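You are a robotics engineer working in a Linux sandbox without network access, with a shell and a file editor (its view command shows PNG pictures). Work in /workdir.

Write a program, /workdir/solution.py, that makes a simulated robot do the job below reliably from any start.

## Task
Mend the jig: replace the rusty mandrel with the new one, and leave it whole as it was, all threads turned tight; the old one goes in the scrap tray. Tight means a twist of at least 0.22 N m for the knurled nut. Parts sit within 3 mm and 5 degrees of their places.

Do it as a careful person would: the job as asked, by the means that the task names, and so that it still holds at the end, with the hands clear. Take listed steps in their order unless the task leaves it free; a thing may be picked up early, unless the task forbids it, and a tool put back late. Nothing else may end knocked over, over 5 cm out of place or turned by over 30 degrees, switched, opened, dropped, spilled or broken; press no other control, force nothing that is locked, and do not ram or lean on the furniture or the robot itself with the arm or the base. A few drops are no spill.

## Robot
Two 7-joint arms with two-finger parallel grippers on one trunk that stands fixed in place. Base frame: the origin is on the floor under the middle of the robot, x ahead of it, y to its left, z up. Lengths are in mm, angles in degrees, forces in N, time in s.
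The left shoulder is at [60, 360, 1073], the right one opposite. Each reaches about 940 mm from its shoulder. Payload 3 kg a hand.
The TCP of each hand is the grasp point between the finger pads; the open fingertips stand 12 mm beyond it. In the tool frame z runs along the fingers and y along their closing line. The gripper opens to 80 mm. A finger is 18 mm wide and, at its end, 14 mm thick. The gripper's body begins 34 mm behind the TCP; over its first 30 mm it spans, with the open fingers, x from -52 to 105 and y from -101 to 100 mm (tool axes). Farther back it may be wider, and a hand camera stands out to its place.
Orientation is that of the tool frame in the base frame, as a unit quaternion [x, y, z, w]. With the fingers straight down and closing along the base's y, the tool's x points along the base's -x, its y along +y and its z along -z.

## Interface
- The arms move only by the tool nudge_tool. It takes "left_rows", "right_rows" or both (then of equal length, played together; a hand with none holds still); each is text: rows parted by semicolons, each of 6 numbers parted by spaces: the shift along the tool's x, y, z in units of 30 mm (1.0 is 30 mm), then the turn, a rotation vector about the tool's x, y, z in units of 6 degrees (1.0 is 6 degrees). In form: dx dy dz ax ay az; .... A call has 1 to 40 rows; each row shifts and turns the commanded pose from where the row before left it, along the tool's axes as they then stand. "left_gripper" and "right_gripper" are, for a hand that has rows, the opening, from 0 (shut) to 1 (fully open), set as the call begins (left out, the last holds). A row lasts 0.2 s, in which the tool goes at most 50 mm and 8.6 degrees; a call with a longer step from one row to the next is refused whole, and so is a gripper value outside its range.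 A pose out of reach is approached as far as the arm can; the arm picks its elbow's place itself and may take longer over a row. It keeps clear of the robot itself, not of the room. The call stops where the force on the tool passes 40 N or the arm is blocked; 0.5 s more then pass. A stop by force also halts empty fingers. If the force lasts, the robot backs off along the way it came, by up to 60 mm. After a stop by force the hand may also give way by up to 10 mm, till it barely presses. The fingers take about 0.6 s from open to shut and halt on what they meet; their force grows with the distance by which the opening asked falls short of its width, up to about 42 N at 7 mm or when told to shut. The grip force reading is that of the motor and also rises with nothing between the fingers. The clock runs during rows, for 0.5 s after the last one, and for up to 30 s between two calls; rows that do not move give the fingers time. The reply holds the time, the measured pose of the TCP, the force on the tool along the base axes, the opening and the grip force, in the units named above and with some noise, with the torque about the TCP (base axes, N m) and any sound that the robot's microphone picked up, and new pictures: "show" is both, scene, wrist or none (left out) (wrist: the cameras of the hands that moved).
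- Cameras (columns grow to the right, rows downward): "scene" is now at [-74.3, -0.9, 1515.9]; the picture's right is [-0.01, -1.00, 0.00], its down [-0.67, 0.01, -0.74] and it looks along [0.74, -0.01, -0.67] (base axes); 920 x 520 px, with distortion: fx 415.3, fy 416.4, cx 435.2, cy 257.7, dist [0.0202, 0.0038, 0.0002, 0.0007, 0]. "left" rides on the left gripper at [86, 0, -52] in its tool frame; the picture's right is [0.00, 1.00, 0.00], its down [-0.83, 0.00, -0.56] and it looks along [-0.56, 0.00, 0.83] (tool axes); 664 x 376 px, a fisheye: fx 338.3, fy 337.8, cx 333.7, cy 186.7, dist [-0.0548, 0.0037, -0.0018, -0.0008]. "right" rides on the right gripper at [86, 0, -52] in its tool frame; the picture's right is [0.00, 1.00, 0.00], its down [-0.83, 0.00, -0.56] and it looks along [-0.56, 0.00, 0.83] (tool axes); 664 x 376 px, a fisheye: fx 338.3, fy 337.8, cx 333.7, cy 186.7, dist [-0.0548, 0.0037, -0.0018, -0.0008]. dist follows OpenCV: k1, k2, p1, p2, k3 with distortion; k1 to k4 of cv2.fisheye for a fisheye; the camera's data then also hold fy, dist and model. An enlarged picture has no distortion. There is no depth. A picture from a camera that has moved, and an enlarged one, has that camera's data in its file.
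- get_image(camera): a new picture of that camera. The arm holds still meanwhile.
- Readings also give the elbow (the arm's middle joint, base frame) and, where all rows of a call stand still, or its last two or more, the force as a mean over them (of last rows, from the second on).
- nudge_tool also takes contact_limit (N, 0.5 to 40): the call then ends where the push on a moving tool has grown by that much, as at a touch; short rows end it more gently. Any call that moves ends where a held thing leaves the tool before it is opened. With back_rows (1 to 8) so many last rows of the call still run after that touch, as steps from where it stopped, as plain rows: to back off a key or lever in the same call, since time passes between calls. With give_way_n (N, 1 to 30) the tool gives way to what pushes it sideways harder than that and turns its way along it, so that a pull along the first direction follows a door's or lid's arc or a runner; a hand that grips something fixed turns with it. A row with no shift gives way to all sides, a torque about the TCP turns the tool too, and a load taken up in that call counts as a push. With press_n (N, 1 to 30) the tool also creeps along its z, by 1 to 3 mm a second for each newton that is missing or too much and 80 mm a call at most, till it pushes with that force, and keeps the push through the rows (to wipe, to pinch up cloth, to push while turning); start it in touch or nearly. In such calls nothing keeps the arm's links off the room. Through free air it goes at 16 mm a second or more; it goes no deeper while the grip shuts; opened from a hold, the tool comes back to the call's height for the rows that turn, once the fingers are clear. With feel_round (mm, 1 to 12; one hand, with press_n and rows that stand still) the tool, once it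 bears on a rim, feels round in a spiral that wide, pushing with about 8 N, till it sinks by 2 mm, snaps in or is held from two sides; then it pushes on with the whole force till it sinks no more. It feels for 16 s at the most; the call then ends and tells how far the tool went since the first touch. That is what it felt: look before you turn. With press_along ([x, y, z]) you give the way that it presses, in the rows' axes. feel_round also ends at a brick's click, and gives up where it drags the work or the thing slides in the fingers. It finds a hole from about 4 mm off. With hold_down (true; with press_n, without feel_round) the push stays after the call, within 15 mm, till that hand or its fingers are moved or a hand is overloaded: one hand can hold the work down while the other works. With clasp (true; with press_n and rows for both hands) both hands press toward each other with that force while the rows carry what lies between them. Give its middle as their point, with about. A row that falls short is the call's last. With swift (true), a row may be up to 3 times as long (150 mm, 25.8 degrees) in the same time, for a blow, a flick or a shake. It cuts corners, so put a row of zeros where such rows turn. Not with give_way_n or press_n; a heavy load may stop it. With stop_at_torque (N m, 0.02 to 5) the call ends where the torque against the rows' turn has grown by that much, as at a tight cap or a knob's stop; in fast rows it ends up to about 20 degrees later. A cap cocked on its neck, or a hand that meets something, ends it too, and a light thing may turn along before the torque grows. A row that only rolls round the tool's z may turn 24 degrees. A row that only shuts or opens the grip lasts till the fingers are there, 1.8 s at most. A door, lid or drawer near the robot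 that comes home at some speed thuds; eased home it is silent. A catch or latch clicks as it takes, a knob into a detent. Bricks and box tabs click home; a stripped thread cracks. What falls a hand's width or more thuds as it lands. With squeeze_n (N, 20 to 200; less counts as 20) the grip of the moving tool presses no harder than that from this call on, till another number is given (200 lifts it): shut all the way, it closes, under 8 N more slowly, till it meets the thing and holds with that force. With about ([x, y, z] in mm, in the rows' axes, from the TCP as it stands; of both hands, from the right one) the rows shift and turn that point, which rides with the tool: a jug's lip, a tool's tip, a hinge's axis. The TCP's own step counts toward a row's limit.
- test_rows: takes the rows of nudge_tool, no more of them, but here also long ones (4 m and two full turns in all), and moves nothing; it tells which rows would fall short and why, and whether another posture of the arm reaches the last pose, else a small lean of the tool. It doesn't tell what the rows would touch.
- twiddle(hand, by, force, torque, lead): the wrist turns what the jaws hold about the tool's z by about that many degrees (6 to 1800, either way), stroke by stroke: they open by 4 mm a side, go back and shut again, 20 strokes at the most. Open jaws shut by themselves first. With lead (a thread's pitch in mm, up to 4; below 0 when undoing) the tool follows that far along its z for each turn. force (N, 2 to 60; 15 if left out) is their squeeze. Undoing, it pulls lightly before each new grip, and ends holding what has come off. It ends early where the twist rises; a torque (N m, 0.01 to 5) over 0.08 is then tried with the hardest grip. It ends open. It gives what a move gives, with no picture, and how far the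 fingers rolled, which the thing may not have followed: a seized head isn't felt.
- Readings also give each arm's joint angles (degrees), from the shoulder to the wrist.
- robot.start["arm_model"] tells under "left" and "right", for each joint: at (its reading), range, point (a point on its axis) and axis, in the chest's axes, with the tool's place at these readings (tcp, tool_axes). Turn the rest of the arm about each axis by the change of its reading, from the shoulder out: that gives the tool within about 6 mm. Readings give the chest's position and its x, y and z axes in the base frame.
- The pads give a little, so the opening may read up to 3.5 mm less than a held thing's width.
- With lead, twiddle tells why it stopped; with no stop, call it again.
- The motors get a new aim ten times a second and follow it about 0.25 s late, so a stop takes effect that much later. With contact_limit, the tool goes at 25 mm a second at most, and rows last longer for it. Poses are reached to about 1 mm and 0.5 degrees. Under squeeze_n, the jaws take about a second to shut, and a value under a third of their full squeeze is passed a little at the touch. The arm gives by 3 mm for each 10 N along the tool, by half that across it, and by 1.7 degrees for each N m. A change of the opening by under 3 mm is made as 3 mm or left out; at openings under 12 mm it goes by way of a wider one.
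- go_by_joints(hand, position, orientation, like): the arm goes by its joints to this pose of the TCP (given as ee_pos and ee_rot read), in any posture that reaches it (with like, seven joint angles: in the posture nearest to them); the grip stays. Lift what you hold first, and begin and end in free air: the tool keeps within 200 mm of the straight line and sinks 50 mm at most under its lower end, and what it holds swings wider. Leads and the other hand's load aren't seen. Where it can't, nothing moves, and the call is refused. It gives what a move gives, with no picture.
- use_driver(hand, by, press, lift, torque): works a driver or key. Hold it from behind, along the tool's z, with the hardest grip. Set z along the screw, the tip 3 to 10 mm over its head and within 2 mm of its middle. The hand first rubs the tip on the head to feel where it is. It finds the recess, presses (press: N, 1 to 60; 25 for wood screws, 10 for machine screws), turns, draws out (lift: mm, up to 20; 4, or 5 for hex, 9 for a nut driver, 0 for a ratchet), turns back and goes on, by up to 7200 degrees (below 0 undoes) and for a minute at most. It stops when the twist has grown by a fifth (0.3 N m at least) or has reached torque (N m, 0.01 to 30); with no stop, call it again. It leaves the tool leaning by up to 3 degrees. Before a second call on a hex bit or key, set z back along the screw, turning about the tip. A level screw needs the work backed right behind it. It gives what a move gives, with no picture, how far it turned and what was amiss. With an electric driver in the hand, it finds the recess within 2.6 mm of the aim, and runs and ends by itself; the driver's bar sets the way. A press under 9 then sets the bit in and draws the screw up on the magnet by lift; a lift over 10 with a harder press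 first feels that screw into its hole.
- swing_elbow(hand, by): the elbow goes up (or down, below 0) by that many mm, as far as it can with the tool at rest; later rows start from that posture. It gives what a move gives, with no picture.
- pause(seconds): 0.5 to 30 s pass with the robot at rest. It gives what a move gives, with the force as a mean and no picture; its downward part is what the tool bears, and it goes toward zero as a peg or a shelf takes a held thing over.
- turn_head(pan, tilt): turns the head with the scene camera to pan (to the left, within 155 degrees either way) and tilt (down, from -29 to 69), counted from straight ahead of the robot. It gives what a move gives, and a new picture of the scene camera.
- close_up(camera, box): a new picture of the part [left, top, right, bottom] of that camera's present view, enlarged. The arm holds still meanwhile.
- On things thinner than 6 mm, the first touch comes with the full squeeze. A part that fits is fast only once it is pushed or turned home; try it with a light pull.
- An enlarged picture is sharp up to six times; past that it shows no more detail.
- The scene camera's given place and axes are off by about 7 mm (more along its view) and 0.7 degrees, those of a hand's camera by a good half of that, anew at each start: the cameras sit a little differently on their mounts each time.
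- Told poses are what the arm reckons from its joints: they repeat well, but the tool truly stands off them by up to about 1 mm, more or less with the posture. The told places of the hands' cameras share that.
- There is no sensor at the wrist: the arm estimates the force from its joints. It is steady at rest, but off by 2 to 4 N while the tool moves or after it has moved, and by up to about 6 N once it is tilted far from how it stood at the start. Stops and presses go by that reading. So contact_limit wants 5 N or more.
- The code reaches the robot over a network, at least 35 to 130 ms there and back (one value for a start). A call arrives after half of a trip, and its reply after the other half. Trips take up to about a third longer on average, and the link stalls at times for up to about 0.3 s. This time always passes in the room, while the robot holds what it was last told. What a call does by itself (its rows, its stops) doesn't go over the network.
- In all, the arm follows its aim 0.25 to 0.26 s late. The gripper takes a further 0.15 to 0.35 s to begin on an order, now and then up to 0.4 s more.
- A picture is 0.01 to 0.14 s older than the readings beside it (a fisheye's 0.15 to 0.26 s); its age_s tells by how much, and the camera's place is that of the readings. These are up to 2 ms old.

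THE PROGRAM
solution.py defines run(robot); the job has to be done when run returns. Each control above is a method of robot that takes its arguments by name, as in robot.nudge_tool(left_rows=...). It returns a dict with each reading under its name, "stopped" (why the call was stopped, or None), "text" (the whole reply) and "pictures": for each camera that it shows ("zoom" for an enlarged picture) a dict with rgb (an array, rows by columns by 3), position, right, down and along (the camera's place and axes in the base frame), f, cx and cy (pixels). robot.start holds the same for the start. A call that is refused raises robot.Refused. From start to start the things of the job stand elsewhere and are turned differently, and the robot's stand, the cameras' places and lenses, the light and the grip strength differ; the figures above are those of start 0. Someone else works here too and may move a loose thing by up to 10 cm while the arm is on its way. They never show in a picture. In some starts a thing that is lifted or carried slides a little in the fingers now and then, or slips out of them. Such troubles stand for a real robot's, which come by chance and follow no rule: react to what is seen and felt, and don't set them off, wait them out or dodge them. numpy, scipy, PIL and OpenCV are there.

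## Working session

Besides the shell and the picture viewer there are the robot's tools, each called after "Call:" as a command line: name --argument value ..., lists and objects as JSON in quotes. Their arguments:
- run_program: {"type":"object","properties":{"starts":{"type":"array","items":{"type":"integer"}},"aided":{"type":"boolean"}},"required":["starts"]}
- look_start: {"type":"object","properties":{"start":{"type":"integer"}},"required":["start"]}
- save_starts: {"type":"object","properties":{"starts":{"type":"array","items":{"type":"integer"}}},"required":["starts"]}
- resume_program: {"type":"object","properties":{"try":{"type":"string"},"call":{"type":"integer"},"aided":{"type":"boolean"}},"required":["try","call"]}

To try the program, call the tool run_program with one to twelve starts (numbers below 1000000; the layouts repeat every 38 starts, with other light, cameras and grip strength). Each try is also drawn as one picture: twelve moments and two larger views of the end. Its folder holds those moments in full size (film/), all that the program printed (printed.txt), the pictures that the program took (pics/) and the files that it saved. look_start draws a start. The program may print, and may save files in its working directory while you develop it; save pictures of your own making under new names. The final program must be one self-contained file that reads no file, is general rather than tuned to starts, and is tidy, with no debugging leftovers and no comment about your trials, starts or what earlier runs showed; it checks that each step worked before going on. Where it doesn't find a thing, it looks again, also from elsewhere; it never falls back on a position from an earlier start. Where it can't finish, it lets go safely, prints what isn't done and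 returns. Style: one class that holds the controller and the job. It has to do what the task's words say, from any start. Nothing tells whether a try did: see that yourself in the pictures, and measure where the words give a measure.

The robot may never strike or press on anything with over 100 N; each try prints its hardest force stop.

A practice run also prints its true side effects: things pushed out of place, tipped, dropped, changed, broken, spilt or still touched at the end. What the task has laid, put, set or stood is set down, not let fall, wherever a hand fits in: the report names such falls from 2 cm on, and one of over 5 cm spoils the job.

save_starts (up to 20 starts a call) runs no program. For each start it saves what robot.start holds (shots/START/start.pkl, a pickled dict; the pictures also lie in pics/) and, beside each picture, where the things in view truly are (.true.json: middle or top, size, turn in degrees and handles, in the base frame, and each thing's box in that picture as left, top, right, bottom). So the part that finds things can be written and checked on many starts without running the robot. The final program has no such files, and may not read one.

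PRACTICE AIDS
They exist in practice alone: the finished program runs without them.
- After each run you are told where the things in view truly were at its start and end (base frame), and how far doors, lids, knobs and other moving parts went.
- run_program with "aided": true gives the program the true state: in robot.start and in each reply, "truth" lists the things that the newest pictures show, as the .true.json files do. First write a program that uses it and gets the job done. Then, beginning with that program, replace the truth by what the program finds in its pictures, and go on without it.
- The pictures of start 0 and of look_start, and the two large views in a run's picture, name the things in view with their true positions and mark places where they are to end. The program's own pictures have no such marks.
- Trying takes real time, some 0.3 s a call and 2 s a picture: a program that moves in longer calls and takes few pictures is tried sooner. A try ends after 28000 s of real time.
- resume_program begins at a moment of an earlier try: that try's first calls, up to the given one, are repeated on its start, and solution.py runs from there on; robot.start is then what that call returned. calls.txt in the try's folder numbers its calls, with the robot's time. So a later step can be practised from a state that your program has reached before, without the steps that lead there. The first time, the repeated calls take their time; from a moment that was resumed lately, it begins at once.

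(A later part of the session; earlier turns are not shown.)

```bash
cd /workdir; cat src/c_arm.py; sed -n 1,400p src/d_job.py
```

```text
# -------------------------------------------------------------------------------------- arms

Arm = namedtuple("Arm", "at limits points axes tool shoulder")
SIDES = {"left": 1, "right": -1}
HOME = np.array([0, 10, 0, 115, 0, 55, 0])
LEAST_BENDS = np.array([-np.inf, -12, -np.inf, 26, -np.inf, 3, -np.inf])
SEEDS = np.array([[20, 40, 0, 90, *wrist, roll] for wrist in ((0, 60), (-130, 40), (130, 40))
                  for roll in (-150, -45, 60)])


def arm_of(start, hand):
    model = start["arm_model"][hand]
    chest = pose(start["chest position"], np.transpose(start["chest axes"]))
    axes = np.array([unit(chest[:3, :3] @ axis) for axis in model["axis"]])
    tool = pose(model["tcp"], Rotation.from_matrix(np.transpose(model["tool_axes"])).as_matrix())
    return Arm(np.array(model["at"]), np.array(model["range"]), apply(chest, model["point"]),
               axes, chest @ tool, apply(chest, (60, 360 * SIDES[hand], 0)))


def forward(arm, joints):
    """For rows of joint angles: the tool's poses, the joints' effects on it, the elbow's heights."""
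    chain, points, axes = np.tile(np.eye(4), (len(joints), 1, 1)), [], []
    for point, axis, change in zip(arm.points, arm.axes, np.radians(joints - arm.at).T):
        points.append(chain[:, :3, :3] @ point + chain[:, :3, 3])
        axes.append(chain[:, :3, :3] @ axis)
        link = np.tile(np.eye(4), (len(joints), 1, 1))
        link[:, :3, :3] = Rotation.from_rotvec(np.outer(change, axis)).as_matrix()
        link[:, :3, 3] = point - link[:, :3, :3] @ point
        chain = chain @ link
    tools, points, axes = chain @ arm.tool, np.stack(points, 1), np.stack(axes, 1)
    slopes = np.concatenate([np.cross(axes, tools[:, None, :3, 3] - points) / 300, axes], 2)
    return tools, slopes, points[:, 3, 2]


def inverse(arm, goal, joints, rounds):
    """Leads rows of joint angles to a pose, and gives the degrees left to the nearest limit.

    The shoulder, the elbow and the wrist count as at a limit where they are about straight.
    """
    low, high = np.maximum(arm.limits[:, 0], LEAST_BENDS), arm.limits[:, 1]
    for k in range(rounds + 4):
        tools, slopes, _ = forward(arm, joints)
        turns = Rotation.from_matrix(goal[..., :3, :3] @ tools[:, :3, :3].transpose(0, 2, 1))
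        miss = np.hstack([(goal[..., :3, 3] - tools[:, :3, 3]) / 300, turns.as_rotvec()])
        push = np.exp(np.minimum(0, low - joints) / 18) - np.exp((joints - high) / 18)
        step = (0.6 * push - 0.002 * joints * (np.arange(7) == 2)) * (k < rounds)
        left = miss - np.einsum("nji,nj->ni", slopes, step)
        square = slopes.transpose(0, 2, 1) @ slopes + 1e-3 * np.eye(6)
        step += (slopes @ np.linalg.solve(square, left[..., None]))[..., 0]
        step /= np.maximum(1, np.abs(step).max(axis=1, keepdims=True) / 0.35)
        joints = np.clip(joints + np.degrees(step), *arm.limits.T)
    slack = np.minimum(joints - low, high - joints).min(axis=1)
    return joints, np.where(np.linalg.norm(miss, axis=1) < 0.005, slack, -np.inf)


def follow(arm, joints, goals):
    """The postures in which straight moves from a posture end, and their slack."""
    start = forward(arm, joints[None])[0][0]
    turns = Rotation.from_matrix(goals[:, :3, :3] @ start[:3, :3].T).as_rotvec()
    joints, passed = np.tile(joints, (len(goals), 1)), True
    for share in np.linspace(0, 1, 9)[1:]:
        between = start + share * (goals - start)
        between[:, :3, :3] = Rotation.from_rotvec(share * turns).as_matrix() @ start[:3, :3]
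        joints, slack = inverse(arm, between, joints, 2)
        passed &= slack > 2
    return joints, np.where(passed, slack, -np.inf)


def postures(arm, joints, goals, detour, probes):
    """For each goal the best posture and its ease, which is its slack there and nearby.

    A posture that no straight move leads to costs the detour, and is tried for the first goals
    only. The probes are further poses, counted from the goal, that the arm has to reach.
    """
    first = np.arange(min(len(goals), 80))
    which = np.r_[np.arange(len(goals)), np.repeat(first, len(SEEDS))]
    tools = goals[which]
    others = inverse(arm, tools[len(goals):], np.tile(SEEDS, (len(first), 1)), 22)
    joints, slack = map(np.concatenate, zip(follow(arm, joints, goals), others))
    for nearby in (pose(110 * Z) @ tools, *[tools @ probe for probe in probes]):
        live = slack > 4
        if live.any():
            slack[live] = np.minimum(slack[live], inverse(arm, nearby[live], joints[live], 2)[1])
    ease = np.where(slack > 4, np.minimum(slack, 25), -np.inf)
    ease[len(goals):] -= detour
    order = np.lexsort((-ease, which))
    best = order[np.searchsorted(which[order], np.arange(len(goals)))]
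    return joints[best], ease[best]


# --------------------------------------------------------------------------------------- job

Hold = namedtuple("Hold", "name grip first")     # the tool in the part's frame, now and at first
Choice = namedtuple("Choice", "score index tool joints")
Pick = namedtuple("Pick", "score hand place grip joints")

WORK_AREA = [(x, y, BENCH_HEIGHT) for x in (500, 1000) for y in (-480, 480)]
PARKS = {hand: pose((620, 380 * side, 1020), pointing(180, 90)) for hand, side in SIDES.items()}
WAITING_Y = 330
STROKE = 16
NUT_TOUCH = 32.3    # from the nut's axis to the TCP, as the shut fingertips touch the knurl
TIGHT_DRAG = 17     # N along the knurl, which is 0.3 N m
HOPS = [0 * X] + [radius * heading(azimuth) for radius in (1.8, 3.4)
                  for azimuth in (0, 180, 60, 240, 120, 300)]


class Trouble(Exception):
    """A step did not go as planned."""


class Mender:
    """Works both arms and does the job."""

    def __init__(self, robot):
        self.robot, self.state = robot, dict(robot.start)
        self.arms = {hand: arm_of(robot.start, hand) for hand in SIDES}
        self.aims = {hand: self.tool(hand) for hand in SIDES}      # the commanded poses
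        self.lenses = robot.start["pictures"]
        self.mounts = {hand: np.linalg.inv(self.tool(hand)) @ eye_of(self.lenses[hand])
                       for hand in SIDES}
        self.head = eye_of(self.lenses["scene"])
        self.fixes = {}                       # how each camera truly sits on its mount
        self.places, self.doubts = {}, {}     # where the things are believed to be
        self.holds, self.lost = {}, set()
        self.first_view = self.bench = None
        self.hands = list(SIDES)              # the one that is to work the nut comes first
        self.active = self.hands[0]
        self.tight = self.checked = False
        self.random = np.random.default_rng(0)
        self.setbacks = 0                     # how often the present step has failed

    # What is known.

    def tool(self, hand):
        rotation = Rotation.from_quat(self.state[f"{hand}_ee_rot"]).as_matrix()
        return pose(self.state[f"{hand}_ee_pos"], rotation)

    def width(self, hand):
        return self.state[f"{hand}_grip_width"]

    def joints(self, hand):
        return np.array(self.state[f"{hand}_joint angles"], float)

    def bench_level(self):
        return self.places["jig"][2, 3] if "jig" in self.places else BENCH_HEIGHT

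    def holder_of(self, name):
        return next((hand for hand, hold in self.holds.items() if hold.name == name), None)

    def free_hands(self):
        return [hand for hand in self.hands if hand not in self.holds]

    def others(self, *names):
        return [name for name in self.places if name not in names and name not in self.lost]

    def pieces(self, names):
        return [part for name in names for part in placed(SHAPES[name], self.places[name])]

    def obstacles(self, *ignored):
        points = [apply(self.places[name], SKINS[name]) for name in self.others(*ignored)]
        return np.vstack([self.bench.walls if self.bench else np.zeros((0, 3)), *points])

    def within(self, carrier, place):
        return np.linalg.inv(self.places[carrier]) @ place

    def in_tray(self, place):
        return (np.abs(self.within("tray", place)[:3, 3]) < (90, 46, 24)).all()

    def carrier(self, name):
        """The thing that a part stands in or lies in, if any."""
        if name not in PARTS or name in self.lost or self.holder_of(name):
            return None
        for carrier, seats in (("jig", [pose()]), ("holder", HOLDER_SEATS)):
            if carrier in self.places:
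                place = self.within(carrier, self.places[name])
                near = min(np.linalg.norm((place - seat)[:2, 3]) for seat in seats)
                if near < 10 and abs(place[2, 2]) > 0.9:
                    return carrier
        return "tray" if "tray" in self.places and self.in_tray(self.places[name]) else None

    def seat(self, name, rise=0):
        return self.places["jig"] @ pose((SEATS[name] + rise) * Z)

    def rise(self, name):
        """How far a part is above its seat in the jig."""
        return self.within("jig", self.places[name])[2, 3] - SEATS[name]

    def seated(self, name):
        if self.carrier(name) != "jig":
            return False
        angle = min(apart(place, self.seat(name))[1] for place in alike(name, self.places[name]))
        return abs(self.rise(name)) < 3 and angle < 5

    def in_way(self, name):
        """Whether a part is still in a hand, or where the hands work on the jig."""
        points = apply(self.places[name], SKINS[name])
        return name not in self.lost and (
            self.holder_of(name) or gap(WORKING_ROOM, self.places["jig"], points) < -5)

    def nut_aside(self):
        if self.holder_of("nut"):
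            return abs(self.places["nut"][1, 3]) > WAITING_Y - 20
        return not self.in_way("nut")

    # Moving.

    def call(self, control, **arguments):
        """Uses a control of the robot and keeps track of what the hands hold."""
        reply = getattr(self.robot, control)(**arguments)
        self.state.update(reply)
        if reply["stopped"] or "press_n" in arguments or "out of reach" in reply["text"]:
            self.aims[self.active] = self.tool(self.active)
        for hand, (name, grip, _) in list(self.holds.items()):
            self.places[name] = self.tool(hand) @ np.linalg.inv(grip)
            if self.width(hand) < PARTS[name].widths[0]:
                del self.holds[hand]
                self.lost.add(name)
                raise Trouble(f"the {NAMES[name]} slipped out of the fingers")
        return reply

    def play(self, hand, way, **options):
        """Leads a hand through poses, and tells why it stopped if it did."""
        self.active = hand
        for k in range(0, len(way), 40):
            rows = rows_of([self.aims[hand], *way[k:k + 40]])
            self.aims[hand] = way[k:k + 40][-1]
            stopped = self.call("nudge_tool", **{f"{hand}_rows": rows}, **options)["stopped"]
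            if stopped:
                return stopped
        return None

    def drive(self, hand, way):
        """Leads a hand through free air, and sees that it gets there."""
        for _ in range(2):
            stopped = self.play(hand, way)
            if not stopped and (apart(self.tool(hand), way[-1]) < (3, 2)).all():
                return
            self.aims[hand] = self.tool(hand)
            if stopped or apart(self.tool(hand), way[-1])[0] > 30:
                break
            way = line(self.aims[hand], way[-1], 6, 3)
        raise Trouble(f"the {hand} hand did not get to its goal ({stopped or 'it fell short'})")

    def move(self, hand, goal):
        self.drive(hand, line(self.aims[hand], goal, 12, 4))

    def feel(self, hand, goal, step, limit, enough):
        """Moves gently till the goal or a touch, and tells whether it came near enough.

        The force reading drifts, so an early stop is tried once more, a little more firmly.
        """
        start = self.aims[hand]
        for push in (limit, limit + 3):
            self.play(hand, line(self.aims[hand], goal, step), contact_limit=push)
            if apart(self.tool(hand), goal)[0] < enough:
                return True
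            self.play(hand, line(self.tool(hand), start, 2)[:1])
        return False

    def spread(self, hand, opening):
        self.play(hand, [self.aims[hand]], **{f"{hand}_gripper": min(1, opening / 80)})

    def lift_elbow(self, hand):
        """Brings the elbow back up, for it sinks as the arm works and straightens the wrist."""
        arm, joints = self.arms[hand], self.joints(hand)[None]
        better = inverse(arm, forward(arm, joints)[0], joints, 30)[0]
        rise = float(forward(arm, better)[2][0] - forward(arm, joints)[2][0])
        if rise > 15:
            self.call("swing_elbow", hand=hand, by=rise)

    def route(self, hand, goal):
        """A way along the straight line to a pose, raised wherever something is near."""
        start, hold = self.aims[hand], self.holds.get(hand)
        body = hand_shape(round(self.width(hand)))
        if hold:
            body = body + placed(SHAPES[hold.name], np.linalg.inv(hold.grip))
        obstacles = self.obstacles(hold and hold.name)
        pace = 20 if hold else 35
        steps, lifts = [start, *line(start, goal, pace, 7)], []
        for step in steps:
            lifts.append(max(0, self.bench_level() + 25 - lowest(body, step)))
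            while gap(body, shifted(step, lifts[-1] * Z), obstacles) < 15:
                lifts[-1] += 6
        lifts = maximum_filter1d(lifts, 3)
        lifts = np.minimum(np.maximum.accumulate(lifts), np.maximum.accumulate(lifts[::-1])[::-1])
        steps = [shifted(step, lift * Z) for step, lift in zip(steps, lifts)]
        return [*line(start, steps[0], pace / 2), *through([steps[0], *steps], 1.3 * pace),
                *through([steps[-1], steps[-1], goal], pace / 2)]

    def passable(self, hand, way):
        rows = rows_of([self.aims[hand], *way[::-1][::len(way) // 40 + 1][::-1]])
        return "every row is in reach" in self.robot.test_rows(**{f"{hand}_rows": rows})["text"]

    def drawn_in(self, hand, place, reach, height):
        """The pose, brought within a reach of the shoulder and to a height over the bench."""
        outward = (place[:3, 3] - self.arms[hand].shoulder) * (1, 1, 0)
        back = max(0, np.linalg.norm(outward) - reach) * unit(outward)
        return shifted(place, (self.bench_level() + height - place[2, 3]) * Z - back)

    def swing(self, hand, goal, like):
        """Changes to the posture that suits a goal, by short hops of the joints high in the air."""
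        arm = self.arms[hand]
        self.drive(hand, self.route(hand, self.drawn_in(hand, self.aims[hand], 660, 300)))
        change = follow(arm, like, self.drawn_in(hand, goal, 660, 300)[None])[0] - self.joints(hand)
        hops = int(np.abs(change).max() / 70) + 1
        between = self.joints(hand) + change * np.arange(1, hops + 1)[:, None] / hops
        for tool, joints in zip(forward(arm, between)[0], between):
            tool[2, 3] = max(tool[2, 3], self.bench_level() + 300)
            self.call("go_by_joints", hand=hand, position=tool[:3, 3].tolist(), like=joints.tolist(),
                      orientation=Rotation.from_matrix(tool[:3, :3]).as_quat().tolist())
            self.aims[hand] = self.tool(hand) if self.state["stopped"] else tool

    def travel(self, hand, goal, like):
        """Goes to a pose and ends in about that posture."""
        ends, slack = follow(self.arms[hand], self.joints(hand), goal[None])
        way = self.route(hand, goal)
        if slack[0] < 0 or np.abs(ends[0] - like).max() > 90 or not self.passable(hand, way):
            self.swing(hand, goal, like)
            way = self.route(hand, goal)
            if not self.passable(hand, way):
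                raise Trouble(f"the {hand} arm can't reach its goal")
        self.drive(hand, way)
        self.lift_elbow(hand)

    def park(self, *hands):
        for hand in hands:
            if hand not in self.holds and apart(self.tool(hand), PARKS[hand])[0] > 20:
                self.travel(hand, PARKS[hand], HOME)

    def make_way(self, hand):
        self.park(*[other for other in SIDES if other != hand])

    # Looking.

    def view(self, camera, points=None):
        """An enlarged picture that holds the points, or all that a hand's camera sees."""
        lens, eye = self.lenses[camera], self.head
        if camera in SIDES:
            self.call("pause", seconds=0.5)
            eye = self.tool(camera) @ self.mounts[camera]
        part = [0, 0, *lens["rgb"].shape[1::-1]]
        if points is not None:
            part = box_round(lens, apply(np.linalg.inv(eye), points))
        picture = self.robot.close_up(camera=camera, box=part)["pictures"]["zoom"]
        return View(channels(picture["rgb"]), eye_of(picture) @ self.fixes.get(camera, pose()),
                    picture["f"], np.array([picture["cx"], picture["cy"]]))

    def turn_head(self, pan):
        self.head = eye_of(self.call("turn_head", pan=pan, tilt=42)["pictures"]["scene"])

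    def overview(self, pan):
        self.turn_head(pan)
        return self.view("scene", apply(turned(pan * Z), WORK_AREA))

    def calibrate(self, camera, view, shape, place, errors, blockers=()):
        """Learns how a camera truly sits, from a shape whose pose is known. Corrects the view."""
        found = match(view, shape, place,
                      moves_about(view.eye[:3, 3], np.eye(3), place) * np.repeat(errors, 3), blockers)
        if found.quality < 0.5:
            raise Trouble(f"the {camera} camera could not be checked")
        eye = place @ np.linalg.inv(found.place) @ view.eye
        self.fixes[camera] = self.fixes.get(camera, pose()) @ np.linalg.inv(view.eye) @ eye
        return view._replace(eye=eye)

    def blockers(self, *names):
        """What may hide the named things. The tray is too shallow to count."""
        covers = [placed(finger_cover(self.width(hand), 16), self.tool(hand)) for hand in SIDES]
        return sum(covers, self.pieces(self.others("tray", *names)))

    def locate(self, view, name, guesses, least, possible=lambda place: True):
        """Puts a thing where it best fits the picture, and tells whether it fits anywhere.

        A guess is a pose and its errors. The likelier guesses come first.
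        """
        blockers = self.blockers(name)
        fits = [match(view, SHAPES[name], *guess, blockers) for guess in guesses]
        fits = [found._replace(score=found.score * 0.98 ** k) for k, found in enumerate(fits)
                if found.quality > least and possible(found.place)]
        if not fits:
            return False
        place, self.doubts[name], *_ = max(fits, key=lambda found: found.score)
        if name in self.places and name not in PARTS:
            place = nearest(alike(name, place), self.places[name])
            for rider in [rider for rider in self.places if self.carrier(rider) == name]:
                self.places[rider] = place @ self.within(name, self.places[rider])
        self.places[name] = place
        self.lost.discard(name)
        if self.carrier(name) == "holder":
            seat = HOLDER_SEATS[int(self.within("holder", place)[0, 3] > 0)]
            self.places[name] = pose(apply(self.places["holder"], seat[:3, 3]), level(place)[:3, :3])
        return True

    def locate_held(self, view, hand):
        """Sees how a part sits in the fingers, where it may have slid down or swung."""
        hold, tool, best, least = self.holds[hand], self.tool(hand), None, 0.5
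        for grip, down, swing in ((hold.grip, 2.5, 1.2), (hold.first, 6, 6)):
            place = tool @ np.linalg.inv(grip)
            axes = np.column_stack([np.cross(tool[:3, 1], place[:3, 2]), tool[:3, 1], place[:3, 2]])
            errors = moves_about(apply(tool, 3 * Z), axes, place) * (1.2, 0.5, down, 0.5, swing, 0.5)
            if least < 1 and (found := match(view, SHAPES[hold.name], place, errors,
                                             self.blockers(hold.name))).quality > least:
                best, least = found.place, found.quality + 0.15
        if best is not None:
            self.places[hold.name] = best
            self.holds[hand] = hold._replace(grip=self.within(hold.name, tool))

    def check_camera(self, hand):
        """Calibrates a hand's camera by the finger pads, before it is first used."""
        if hand not in self.fixes:
            self.spread(hand, 46)
            marks, tool = pad_marks(self.width(hand)), self.tool(hand)
            view = self.view(hand, apply(tool, [(x, y, 0) for x in (-12, 24) for y in (-42, 42)]))
            self.calibrate(hand, view, marks, tool, (4.5, 0.3),
                           placed(finger_cover(self.width(hand), 1.5), tool))

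    def look(self, hand, *names):
        """Renews the poses of things with a hand's camera, those of their carriers first."""
        self.check_camera(hand)
        names = list(dict.fromkeys([*filter(None, map(self.carrier, names)), *names]))
        view = self.view(hand, np.vstack([apply(self.places[name], SKINS[name]) for name in names]))
        for name in names:
            errors = np.linalg.cholesky(self.doubts[name] + doubt_of(1, 0.6, 0.2, 0.4))
            if self.holder_of(name):
                self.locate_held(view, hand)
            elif not self.locate(view, name, [(self.places[name], errors)], 0.55) and name != "jig":
                self.lost.add(name)
                raise Trouble(f"the {NAMES[name]} is not where it was expected")

    def overlook(self, point, hand=None):
        """Brings a camera high over the bench in front of a point, and tells whose it is."""
        hand = hand or max(self.free_hands(), key=lambda hand: SIDES[hand] * point[1])
        outward = point - self.arms[hand].shoulder
        azimuth = np.degrees(np.arctan2(outward[1], outward[0]))
        tool = pose(point - 100 * heading(azimuth), pointing(180 + azimuth, 90))
        self.make_way(hand)
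        self.travel(hand, self.drawn_in(hand, tool, 700, 240), HOME)
        self.check_camera(hand)
        return hand

    def niches(self, name):
        """The places in the jig and in the holder where a part may stand."""
        if name == "rest":
            return [self.seat(name), *[self.seat(name, 16) @ turned(yaw * Z) for yaw in (0, -6, 6)],
                    *[self.seat(name, -3) @ turned(yaw * Z) for yaw in range(25, 160, 8)]]
        if name == "nut":
            return [self.seat(name, THREAD_LENGTH)]
        seats = HOLDER_SEATS if name == "new" and "holder" in self.others() else []
        taken = "jig" in (self.carrier(other) for other in self.others(name, "rest", "nut"))
        return [self.places["holder"] @ seat for seat in seats] + [self.seat(name)] * (not taken)

    def vacant(self, name, place):
        """Whether a thing can be at a place: over the bench, and not inside something else."""
        riders = [rider for rider in self.places if self.carrier(rider) == name]
        solids = self.pieces(self.others("tray", name, *riders))
        return ((not self.bench or over_bench(self.bench, place[:3, 3]))
                and gap(solids, pose(), apply(place, SKINS[name])) > -4)

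    def find(self, name, view, centre, half):
        """Searches a picture for a lost thing: in its niches, lying on something, or leaning."""
        def in_sight(place):
            dots = apply(place, SKINS[name][::5])
            return np.mean(framed(view, project(view, dots)[0], 0)
                           & ~hidden(view.eye[:3, 3], dots, self.blockers(name))) > 0.3

        def possible(place):
            return (self.vacant(name, place) and in_sight(place)
                    and (name != "new" or looks_bright(view, place)))

        def raised(place):
            ray = view.eye[:3, 3] - place[:3, 3]
            heights = (0, 10, 20, 30) if name in PARTS else (0,)
            return next(filter(possible, (shifted(place, z * ray / ray[2]) for z in heights)), None)

        def tried(places, doubts, *terms):
            guesses = [(place, np.sqrt(doubt)) for doubt in doubts for place in places]
            return self.locate(view, name, guesses, *terms)

        def anywhere():
            stances = [turned(yaw * Z) @ stance for stance in STANCES[name]
                       for yaw in yaws_of(name, stance)]
            places = search(view, SHAPES[name], stances, centre, half, self.pieces(self.others()))
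            return [place for place in map(raised, places) if place is not None][:6]

        if name in PARTS:
            niches = list(filter(in_sight, self.niches(name)))
            found = (tried(niches, [doubt_of(1.5, 2, 1.5, 3)], 0.55) or tried(
                anywhere(), [doubt_of(7, 2, 1, 6), doubt_of(9, 9, 9, 6)], 0.66, possible))
        else:
```

```bash
cd /workdir; sed -n 400,937p src/d_job.py
```

```text
        else:
            found = tried(anywhere(), [doubt_of(5, 0.7, 0.3, 3)], 0.68)
        if found:
            sway = apart(self.places[name], view.eye)[0] / 300
            self.doubts[name] += doubt_of(sway, 0.3, 0.1, sway / 3)
        return found

    def square(self, camera, centre, half):
        """An enlarged picture of a square of the bench, with its centre and half its side."""
        corners = itertools.product((-half, half), (-half, half), (0, 60))
        return self.view(camera, centre + np.array(list(corners))), centre, half

    def ground_under(self, name):
        return np.r_[self.places[name][:2, 3], self.bench_level()]

    def squares(self, name):
        """Pictures from one place after another: round where a thing was last, then all over."""
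        middle = self.ground_under("jig") * (1, 0, 1)
        centres = [middle + y * Y for y in (0, -280, 280)]
        if name in self.places:
            centres.insert(0, self.ground_under(name))
            yield self.square(self.active, centres[0], 90)
        else:
            yield self.first_view, middle, 480
        self.park(*SIDES)
        self.turn_head(0)
        for centre in centres:
            yield self.square("scene", centre, 180)
        for centre in centres:
            yield self.square(self.overlook(centre), centre, 180)

    def find_lost(self):
        """Searches for the lost things. A loose part has to be seen a second time, from above."""
        for name in [name for name in NAMES if name in self.lost]:
            for square in self.squares(name):
                if self.find(name, *square) and name in PARTS and self.carrier(name) in (None, "tray"):
                    centre = self.ground_under(name)
                    square = self.square(self.overlook(centre), centre, 90)
                    self.lost.add(name)
                    self.find(name, *square)
                if name not in self.lost:
                    break
        if self.lost:
            raise Trouble("can't find the " + " and the ".join(NAMES[name] for name in self.lost))

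    def survey(self):
        """Finds the jig from afar and from near, and corrects the scene camera by it."""
        whole, stances = SHAPES["whole"], [turned(yaw * Z) for yaw in yaws_of("jig", pose())]
        self.park(*SIDES)
        for pan in (0, 30, -30):
            view = self.overview(pan)
            guesses = search(view, whole, stances, 750 * heading(pan) + BENCH_HEIGHT * Z, 500)
            errors = np.sqrt(doubt_of(5, 8, 0.2, 3))
            fits = [match(view, whole, guess, errors) for guess in guesses[:6]]
            found = max(fits, key=lambda found: found.score, default=None)
            if found and found.quality > 0.5:
                break
        else:
            raise Trouble("can't find the jig")
        self.places, self.doubts = {"whole": found.place}, {"whole": doubt_of(12, 12, 0.1, 2)}
        self.lost = set()
        self.look(self.overlook(found.place[:3, 3], self.hands[0]), "whole")
        jig = self.places["whole"]
        self.first_view = self.calibrate("scene", view, whole, jig, (7, 0.5))
        self.places = {"jig": jig, **{name: jig @ STACK[name] for name in STACK}}
        self.doubts = {name: doubt_of(0.5, 0.5, 0.2, 0.4) for name in self.places}
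        self.lost = {"holder", "tray", "new"}

    def map_bench(self):
        centre = self.ground_under("jig") * (1, 0, 1)
        self.bench = bench_map(self.first_view, centre, self.pieces(self.others()))
        self.hands.sort(key=lambda hand: SIDES[hand] * self.within("jig", self.places["new"])[1, 3])

    # Planning. A goal is a pair of a cost and a part's pose.

    def seats(self, name):
        rises = (THREAD_LENGTH, 12, 18, 24) if name == "nut" else (0,)
        return [(rise - rises[0], self.seat(name, rise) @ turned(yaw * Z))
                for rise in rises for yaw in range(0, 360, 180 if name == "rest" else 5)]

    def tray_places(self):
        return [((abs(along) + abs(yaw)) / 2,
                 self.places["tray"] @ pose((along, 0, TRAY_FLOOR), turn((end + yaw) * Z)) @ LYING)
                for end in (0, 180) for yaw in (0, -8, 8, -16, 16) for along in (0, -14, 14)]

    def spots(self, name, stance, bias):
        """Free places on the bench, the near ones first. A bias adds to the cost of points."""
        taken = self.pieces(self.others(name)) + placed(WORKING_ROOM, self.places["jig"])
        here = self.places[name][:3, 3]
        return free_places(self.bench, taken, name, stance, lambda points: (
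            bias(points) + 0.05 * np.linalg.norm(points - here, axis=1)))

    def bench_places(self, name):
        """Where to lay a part. Ground that both arms reach is kept for passing a mandrel on."""
        def bias(points):
            reach = np.max([np.linalg.norm((points - arm.shoulder)[:, :2], axis=1)
                            for arm in self.arms.values()], axis=0)
            if name == "rest" and not self.tight:
                return 0.3 * np.maximum(0, 800 - reach)
            return 30 + 0.6 * np.maximum(0, reach - 730)

        return self.spots(name, PARTS[name].laid, bias)

    def choose(self, hand, joints, tools, costs, body, obstacles, detour, probes=()):
        """Of some poses for a hand, the one that is cheap, easy to reach and has room, if any.

        It costs extra to bring the wrist over to the other arm's side. After setbacks the choice
        is varied, and less room will do.
        """
        across = np.maximum(0, -SIDES[hand] * (tools @ pose(-250 * Z))[:, 1, 3])
        costs = costs + 0.15 * across + self.random.normal(0, 3 * self.setbacks, len(costs))
        far = np.linalg.norm(tools[:, :3, 3] - self.arms[hand].shoulder, axis=1) > 1000
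        low = lowest(body, tools) < np.minimum(lowest(body[:2], tools), self.bench_level() + 3) - 1
        costs[far | low] = np.inf
        order = np.argsort(costs)[:np.isfinite(costs).sum()]
        if not len(order):
            return None
        reached, ease = postures(self.arms[hand], joints, tools[order], detour, probes)
        scores, best = ease - costs[order], None
        for k in np.argsort(-scores)[:np.isfinite(scores).sum()]:
            if best and scores[k] + 24 <= best.score:
                break
            room = gap(body, tools[order[k]], obstacles)
            score = scores[k] + 3 * min(room, 8)
            if room > 1 - self.setbacks and (not best or score > best.score):
                best = Choice(score, order[k], tools[order[k]], reached[k])
        return best

    def plan_put(self, hand, name, place, grip, joints, goals):
        """The best goal for a part that a hand holds at a place, if it reaches one."""
        if not goals:
            return None
        costs, places = map(np.array, zip(*goals))
        turns = np.degrees(Rotation.from_matrix(places[:, :3, :3] @ place[:3, :3].T).magnitude())
        obstacles = self.obstacles(name)
        if name != "old":
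            obstacles = np.vstack([obstacles, apply(self.places["tray"], FULL_TRAY)])
        return self.choose(hand, joints, over_ground(name, places, grip)[0], costs + 0.1 * turns,
                           swept_hand(round(PARTS[name].widths[1]) + 7), obstacles, 30)

    def plan_held(self, name, goals):
        hand = self.holder_of(name)
        return self.plan_put(hand, name, self.places[name], self.holds[hand].grip,
                             self.joints(hand), goals)

    def plan_pick(self, name, goals, hands):
        """The best hand and grip with which to bring a part to one of the goals, if any."""
        frames, obstacles, best = np.array(alike(name, self.places[name])), self.obstacles(), None
        for (k, hand), (rank, grip) in itertools.product(enumerate(hands),
                                                         enumerate(PARTS[name].grips)):
            tools, lifts = over_ground(name, frames, grip)
            costs = np.where(lifts < 9, 3 * lifts + 10 * k + 6 * rank, np.inf)
            pick = self.choose(hand, self.joints(hand), tools, costs,
                               swept_hand(PARTS[name].opening), obstacles, 3)
            if not pick or best and pick.score + 49 < best.score:
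                continue
            frame = frames[pick.index]
            put = self.plan_put(hand, name, frame, np.linalg.inv(frame) @ pick.tool, pick.joints, goals)
            if put and (not best or pick.score + put.score > best.score):
                best = Pick(pick.score + put.score, hand, frame, grip, pick.joints)
        return best

    # Handling parts.

    def inspect(self, hand, name, tool, joints):
        """Looks at a part from a distance, with the hand already turned as for the grip."""
        mount, middle = self.mounts[hand], self.places[name][:3, 3]
        options = list(itertools.product((230, 290), (0, 12, -12, -22)))
        tools = [pose(middle, tool[:3, :3]) @ pose(-apply(mount, distance * turn(up * X) @ Z))
                 for distance, up in options]
        choice = self.choose(hand, joints, np.array(tools), 2.0 * np.arange(len(tools)),
                             placed(hand_shape(60), pose(10 * Z)), self.obstacles(), np.inf)
        if choice:
            self.make_way(hand)
            self.travel(hand, choice.tool, choice.joints)
            self.look(hand, name)

    def face(self, hand, name, grip, joints):
        """Brings the open hand in front of a part, looking again till the part's pose is sure."""
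        def front():
            return over_ground(name, self.places[name], grip)[0] @ pose(-STANDOFF * Z)

        self.make_way(hand)
        self.spread(hand, PARTS[name].opening)
        self.travel(hand, front(), joints)
        for _ in range(3):
            self.look(hand, name)
            change = apart(self.aims[hand], front())[0]
            if change > 20:
                break
            self.move(hand, front())
            if change < 5:
                return
        raise Trouble(f"the {NAMES[name]} lies otherwise than it seemed")

    def grasp(self, hand, name, tool):
        """Comes in along the fingers and shuts them."""
        if not self.feel(hand, tool, 3, 8, 4):
            raise Trouble(f"something is in the way of the grip on the {NAMES[name]}")
        self.spread(hand, 0)
        low, high = PARTS[name].widths
        if not low < self.width(hand) < high:
            self.doubts[name] += doubt_of(4, 3, 3, 4)
            raise Trouble(f"the fingers missed the {NAMES[name]}")

    def back_off(self, hand):
        """Opens the fingers a little and draws them back."""
        self.spread(hand, self.width(hand) + 11)
        self.holds.pop(hand, None)
        self.play(hand, line(self.aims[hand], self.aims[hand] @ pose(-STANDOFF * Z), 9))

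    def release(self, hand, place):
        """Lets go of a part that should come to rest at a place, and sees where it did."""
        name = self.holds.pop(hand).name
        self.places[name] = place
        fitted = self.carrier(name) == "jig"
        self.doubts[name] = doubt_of(0.3, 1, 0.4, 0.3) if fitted else doubt_of(3, 2, 2, 3)
        self.back_off(hand)
        self.look(hand, name)

    def fetch(self, name, goals):
        """Gets a part into a hand: for one of the goals, or else to lay it where that can be done."""
        if not self.holder_of(name):
            hands = self.free_hands()
            for near in (False, True):
                pick = (self.plan_pick(name, goals(), hands)
                        or self.plan_pick(name, self.bench_places(name), hands))
                if not pick:
                    self.lost.add(name)
                    raise Trouble(f"no hand can take the {NAMES[name]}")
                hands, self.places[name] = [pick.hand], pick.place
                if not near:
                    self.inspect(pick.hand, name, pick.place @ pick.grip, pick.joints)
            self.face(pick.hand, name, pick.grip, pick.joints)
            tool = over_ground(name, self.places[name], pick.grip)[0]
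            self.grasp(pick.hand, name, tool)
            self.holds[pick.hand] = Hold(name, *[self.within(name, tool)] * 2)
        self.make_way(self.holder_of(name))
        return self.holder_of(name)

    def lay(self, name, goals):
        """Sets a part down at one of the goals, or else on a free spot of the bench."""
        def plan():
            for options in (goals, lambda: self.bench_places(name)):
                places = options()
                if put := self.plan_held(name, places):
                    return put, places[put.index][1]
            return None

        hand = self.fetch(name, goals)
        first = plan()
        if not first:
            self.holds[hand] = self.holds[hand]._replace(grip=self.holds[hand].first)
            raise Trouble(f"there is no place to lay the {NAMES[name]}")
        put, place = first
        self.travel(hand, shifted(put.tool, 50 * Z), put.joints)
        self.look(hand, *(("tray", name) if self.in_tray(place) else (name,)))
        put, place = plan() or first
        self.travel(hand, shifted(put.tool, 20 * Z), put.joints)
        if not self.feel(hand, shifted(put.tool, -5 * Z), 1.5, 7, 9):
            raise Trouble(f"something is in the way of the {NAMES[name]}")
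        self.release(hand, place)

    def present(self, name, heights):
        """Brings a part over its seat and lowers it by stages, looking and correcting at each.

        Gives the hand and the seat in the jig's frame. If the grip won't do for the seat, the
        part is laid down to be taken anew.
        """
        hand, goals = self.fetch(name, lambda: self.seats(name)), self.seats(name)
        put = self.plan_held(name, goals)
        if not put:
            self.lay(name, lambda: [])
            raise Trouble(f"the {NAMES[name]} needs another grip")
        seat = self.within("jig", goals[put.index][1])
        self.travel(hand, self.aim(hand, seat, heights[0]), put.joints)
        for height in heights[1:]:
            self.look(hand, "jig", name)
            self.move(hand, shifted(self.aim(hand, seat, 0), (self.rise(name) - seat[2, 3]
                                                              + SEATS[name]) * Z))
            if not self.feel(hand, self.aim(hand, seat, height), 5, 7, 4):
                raise Trouble(f"the {NAMES[name]} caught on the way to its seat")
        return hand, seat

    def aim(self, hand, seat, height):
        """The tool's pose that holds its part at a height over a seat in the jig."""
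        return self.places["jig"] @ pose(height * Z) @ seat @ self.holds[hand].grip

    # Turning the nut. The posts and the mandrel leave the hand only a short stroke, so the nut
    # is loosened and tightened in the grip, and run along its thread with the fingertips.

    def nut_grip(self, azimuth):
        rise = np.clip(self.rise("nut"), 0, THREAD_LENGTH)
        return self.seat("nut", rise) @ turned(azimuth * Z) @ PARTS["nut"].grips[0]

    def fingertips(self, azimuth, press, left):
        """The pose in which the shut fingertips press so far into the nut's side."""
        return (self.seat("nut") @ turned(azimuth * Z)
                @ pose((press - NUT_TOUCH, left, 0), pointing(0, 20)))

    def face_nut(self):
        """Brings a hand in front of the nut, from the side with the most room to turn it."""
        azimuths, back = np.arange(-42, 28, 2), np.linalg.inv(self.nut_grip(0))
        grips = [back @ self.nut_grip(azimuth) for azimuth in (STROKE / 2, STROKE)]
        rolls = [back @ self.fingertips(0, press, left) for press in (3, -4) for left in (-16, 16)]
        opening = PARTS["nut"].opening
        body = sum([placed(hand_shape(opening), place) for place in grips]
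                   + [placed(hand_shape(5), place) for place in rolls], swept_hand(opening))
        for hand in self.free_hands():
            choice = self.choose(hand, self.joints(hand), np.array([*map(self.nut_grip, azimuths)]),
                                 0.2 * np.abs(azimuths + STROKE / 2), body,
                                 self.obstacles("nut", "old" if self.seated("old") else "new"
                                                if self.seated("new") else None), 3, grips[1:])
            if choice:
                azimuth = azimuths[choice.index]
                self.places["nut"] = self.seat("nut", self.rise("nut")) @ turned(azimuth * Z)
                self.inspect(hand, "nut", choice.tool, choice.joints)
                self.face(hand, "nut", PARTS["nut"].grips[0], choice.joints)
                return hand, azimuth
        raise Trouble("no hand has room to turn the nut")

    def strokes(self, hand, azimuth, sense, count):
        """Turns the nut in the grip: anticlockwise from above for sense 1."""
        arc = [self.nut_grip(azimuth + by) for by in np.linspace(0, STROKE, 9)]
        self.spread(hand, PARTS["nut"].opening)
        if not self.feel(hand, arc[0], 3, 8, 4):
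            raise Trouble("something is in the way of the grip on the nut")
        for _ in range(count):
            self.play(hand, line(self.aims[hand], arc[::sense][0], 12, 4))
            self.spread(hand, 0)
            self.play(hand, arc[::sense][1:])
            self.spread(hand, PARTS["nut"].opening)
        self.play(hand, line(self.aims[hand], arc[0], 12, 4))
        self.move(hand, arc[0] @ pose(-STANDOFF * Z))

    def roll(self, hand, azimuth, sense, count):
        """Feels for the nut with the fingertips and rolls it, by about 65 degrees each time."""
        self.spread(hand, 0)
        self.move(hand, self.fingertips(azimuth, -6, 0))
        self.play(hand, [self.fingertips(azimuth, press, 0) for press in (-2, 1, 4, 6, 6)])
        touch = offset(self.fingertips(azimuth, 0, 0), self.tool(hand))[0] @ heading(azimuth)
        self.move(hand, self.fingertips(azimuth, touch - 4, 0))
        cycle = [self.fingertips(azimuth, touch + press, sense * left) for press, left in (
            (-4, 14), (3.5, 14), (3.5, 14), (3.5, 7), (3.5, -4), (3.5, -14), (-4, -14), (-4, 0))]
        if self.play(hand, cycle * count):
            self.play(hand, [self.aims[hand] @ pose(-8 * Z)])
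        self.move(hand, self.nut_grip(azimuth) @ pose(-STANDOFF * Z))
        self.lift_elbow(hand)

    def resists(self, hand, azimuth):
        """Whether the nut stands a drag along its knurl that is well over the torque asked.

        The drag is taken up with the trailing fingertip, where a loose nut rolls most freely.
        """
        self.spread(hand, 0)
        self.move(hand, self.fingertips(azimuth, -5, 5))
        self.call("pause", seconds=0.5)
        free, press = np.array(self.state[f"{hand}_contact_force"]), 8
        for left in np.r_[5, 5:31:2.5]:
            goal = self.fingertips(azimuth, press, left)
            self.play(hand, line(self.aims[hand], goal, 2) + [goal] * 2)
            force = free - self.state[f"{hand}_contact_force"]
            push, drag = force @ heading(azimuth), force @ heading(azimuth + 90)
            slid = left + offset(goal, self.tool(hand))[0] @ heading(azimuth + 90)
            if drag > TIGHT_DRAG or slid > 14:
                break
            press += np.clip((25 - push) / 4, -3, 3)
        self.play(hand, line(self.aims[hand], self.tool(hand) @ pose(-8 * Z), 5))
        self.move(hand, self.nut_grip(azimuth) @ pose(-STANDOFF * Z))
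        return drag > TIGHT_DRAG

    def gauge_nut(self, hand):
        """How far the nut stands above its seat now."""
        self.spread(hand, PARTS["nut"].opening)
        self.doubts["nut"] = doubt_of(0.1, 3, 0.3, 0.1)
        self.look(hand, "nut")
        return self.rise("nut")

    # The steps of the job.

    def take_nut_off(self):
        if self.carrier("nut") == "jig":
            self.unscrew_nut()
        hand = self.fetch("nut", lambda: self.seats("nut"))
        goals = self.spots("nut", pose(44 * Z), lambda points: (
            np.interp(SIDES[hand] * points[:, 1], (WAITING_Y, WAITING_Y + 80), (15, 0), np.inf)))
        wait = self.plan_held("nut", goals)
        if wait:
            self.travel(hand, wait.tool, wait.joints)
        else:
            self.lay("nut", lambda: [])

    def unscrew_nut(self):
        hand, azimuth = self.face_nut()
        for _ in range(6):
            left = np.clip(THREAD_LENGTH - self.rise("nut"), 0, THREAD_LENGTH)
            if left > 3:
                self.strokes(hand, azimuth, 1, 1)
            self.roll(hand, azimuth, 1, round(3.5 * left) + 3)
            if self.gauge_nut(hand) > THREAD_LENGTH - 2:
                self.grasp(hand, "nut", self.nut_grip(azimuth))
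                if self.feel(hand, shifted(self.tool(hand), 10 * Z), 2, 10, 4):
                    self.holds[hand] = Hold("nut", *PARTS["nut"].grips[:1] * 2)
                    self.call("pause", seconds=0.5)
                    return
                self.back_off(hand)
        raise Trouble("the nut does not come off")

    def fit_mandrel(self):
        hand, seat = self.present("new", (58, 25))
        for hop in HOPS:
            self.look(hand, "jig", "new")
            self.move(hand, shifted(self.aim(hand, seat, 22), hop))
            if self.feel(hand, shifted(self.aim(hand, seat, -2), hop), 1.5, 6, 10):
                self.look(hand, "jig", "new")
                foot = apply(self.within("jig", self.places["new"]), -66 * Z)
                if np.hypot(*foot[:2]) < 9:
                    self.release(hand, self.places["jig"] @ seat)
                    return
            self.move(hand, self.aim(hand, seat, 25))
        raise Trouble("the new mandrel does not go into the jig")

    def put_nut_on(self):
        hand, seat = self.present("nut", (130, 25))
        self.look(hand, "jig", "nut")
        self.move(hand, self.aim(hand, seat, 20))
        if not self.feel(hand, self.aim(hand, seat, -2), 1.5, 6, 12):
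            raise Trouble("the nut does not slide down the mandrel")
        self.release(hand, self.places["jig"] @ seat @ pose(
            (SEATS["nut"] + THREAD_LENGTH - seat[2, 3]) * Z))

    def tighten_nut(self):
        hand, azimuth = self.face_nut()
        for _ in range(5):
            left = np.clip(self.rise("nut"), 0, THREAD_LENGTH)
            self.roll(hand, azimuth, -1, round(3.5 * left) + 4)
            if self.gauge_nut(hand) < 2:
                self.strokes(hand, azimuth, -1, 3)
                self.tight = self.resists(hand, azimuth)
                if self.tight:
                    return
        raise Trouble("the nut does not come tight")

    def put_rest_back(self):
        hand, seat = self.present("rest", (115, 22))
        for _ in range(3):
            self.look(hand, "jig", "rest")
            self.move(hand, self.aim(hand, seat, 18))
            down = self.tool(hand)[2, :3] * -1
            self.play(hand, [self.aims[hand]] * 2, press_n=10, feel_round=4,
                      press_along=down.tolist())
            if self.rise("rest") < 5:
                self.release(hand, self.places["jig"] @ seat)
                return
            self.move(hand, self.aim(hand, seat, 22))
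        raise Trouble("the paper rest does not go onto its pins")

    def check(self):
        """Takes the hands away and sees from afar that the parts are where they belong."""
        self.park(*SIDES)
        view = self.overview(0)
        for name in ("rest", "new", "old"):
            if not self.locate(view, name, [(self.places[name], np.sqrt(doubt_of(2, 1, 1, 1)))], 0.35):
                self.lost.add(name)
        self.checked = not self.lost

    # The job.

    def recover(self):
        """Frees the hand that was at work, unless it holds a part, and lets all come to rest."""
        hand = self.active
        if hand not in self.holds and self.tool(hand)[2, 3] < self.bench_level() + 130:
            back = self.tool(hand) @ pose(-STANDOFF * Z)
            if gap(hand_shape(round(self.width(hand)) + 11), back, self.obstacles()) > 1:
                self.back_off(hand)
            else:
                self.spread(hand, self.width(hand) + 11)
        self.call("pause", seconds=2)

    def attempt(self, action):
        """Runs an action, and tells whether it got through."""
        try:
            action()
            return True
        except (Trouble, self.robot.Refused) as trouble:
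            print(f"{self.state['time_s']:.0f} s: {trouble}")
            return False

    def steps(self):
        """The steps in their order: words, whether it is done, what does it, whether it is vital."""
        return [
            ("find the jig", lambda: self.first_view, self.survey, True),
            ("find all the things", lambda: not self.lost, self.find_lost, self.lost != {"old"}),
            ("map the bench", lambda: self.bench, self.map_bench, True),
            ("lay the paper rest aside", lambda: self.tight or not self.in_way("rest"),
             lambda: self.lay("rest", lambda: self.bench_places("rest")), True),
            ("take the nut off", lambda: self.seated("new") or self.nut_aside(),
             self.take_nut_off, True),
            ("take the rusty mandrel out", lambda: self.tight or not self.in_way("old"),
             lambda: self.lay("old", lambda: self.tray_places() + self.bench_places("old")), True),
            ("fit the new mandrel", lambda: self.seated("new"), self.fit_mandrel, True),
            ("put the nut on", lambda: self.carrier("nut") == "jig", self.put_nut_on, True),
            ("tighten the nut", lambda: self.tight, self.tighten_nut, True),
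            ("lay the rusty mandrel in the scrap tray", lambda: self.carrier("old") == "tray",
             lambda: self.lay("old", self.tray_places), False),
            ("put the paper rest back", lambda: self.seated("rest"), self.put_rest_back, True),
            ("check the result", lambda: self.checked, self.check, True),
        ]

    def mend(self):
        """Does the first step that is open, again and again, so that a mishap is made good."""
        failures, given_up = Counter(), []
        while True:
            due = (step for step in self.steps() if step[0] not in given_up and not step[1]())
            words, done, action, vital = next(due, (None,) * 4)
            if not words:
                break
            self.setbacks = failures[words]
            if not self.attempt(action):
                self.attempt(self.recover)
            elif done():
                continue
            failures[words] += 1
            if failures[words] == 6:
                given_up.append(words)
                if vital:
                    break
        for name, *_ in list(self.holds.values()):
            self.attempt(lambda: self.lay(name, lambda: []))
        self.attempt(lambda: self.park(*SIDES))
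        if given_up:
            print("Not done, and what depends on it: " + "; ".join(given_up) + ".")
        else:
            print("The jig is mended, and the rusty mandrel lies in the scrap tray.")


def run(robot):
    Mender(robot).mend()
```

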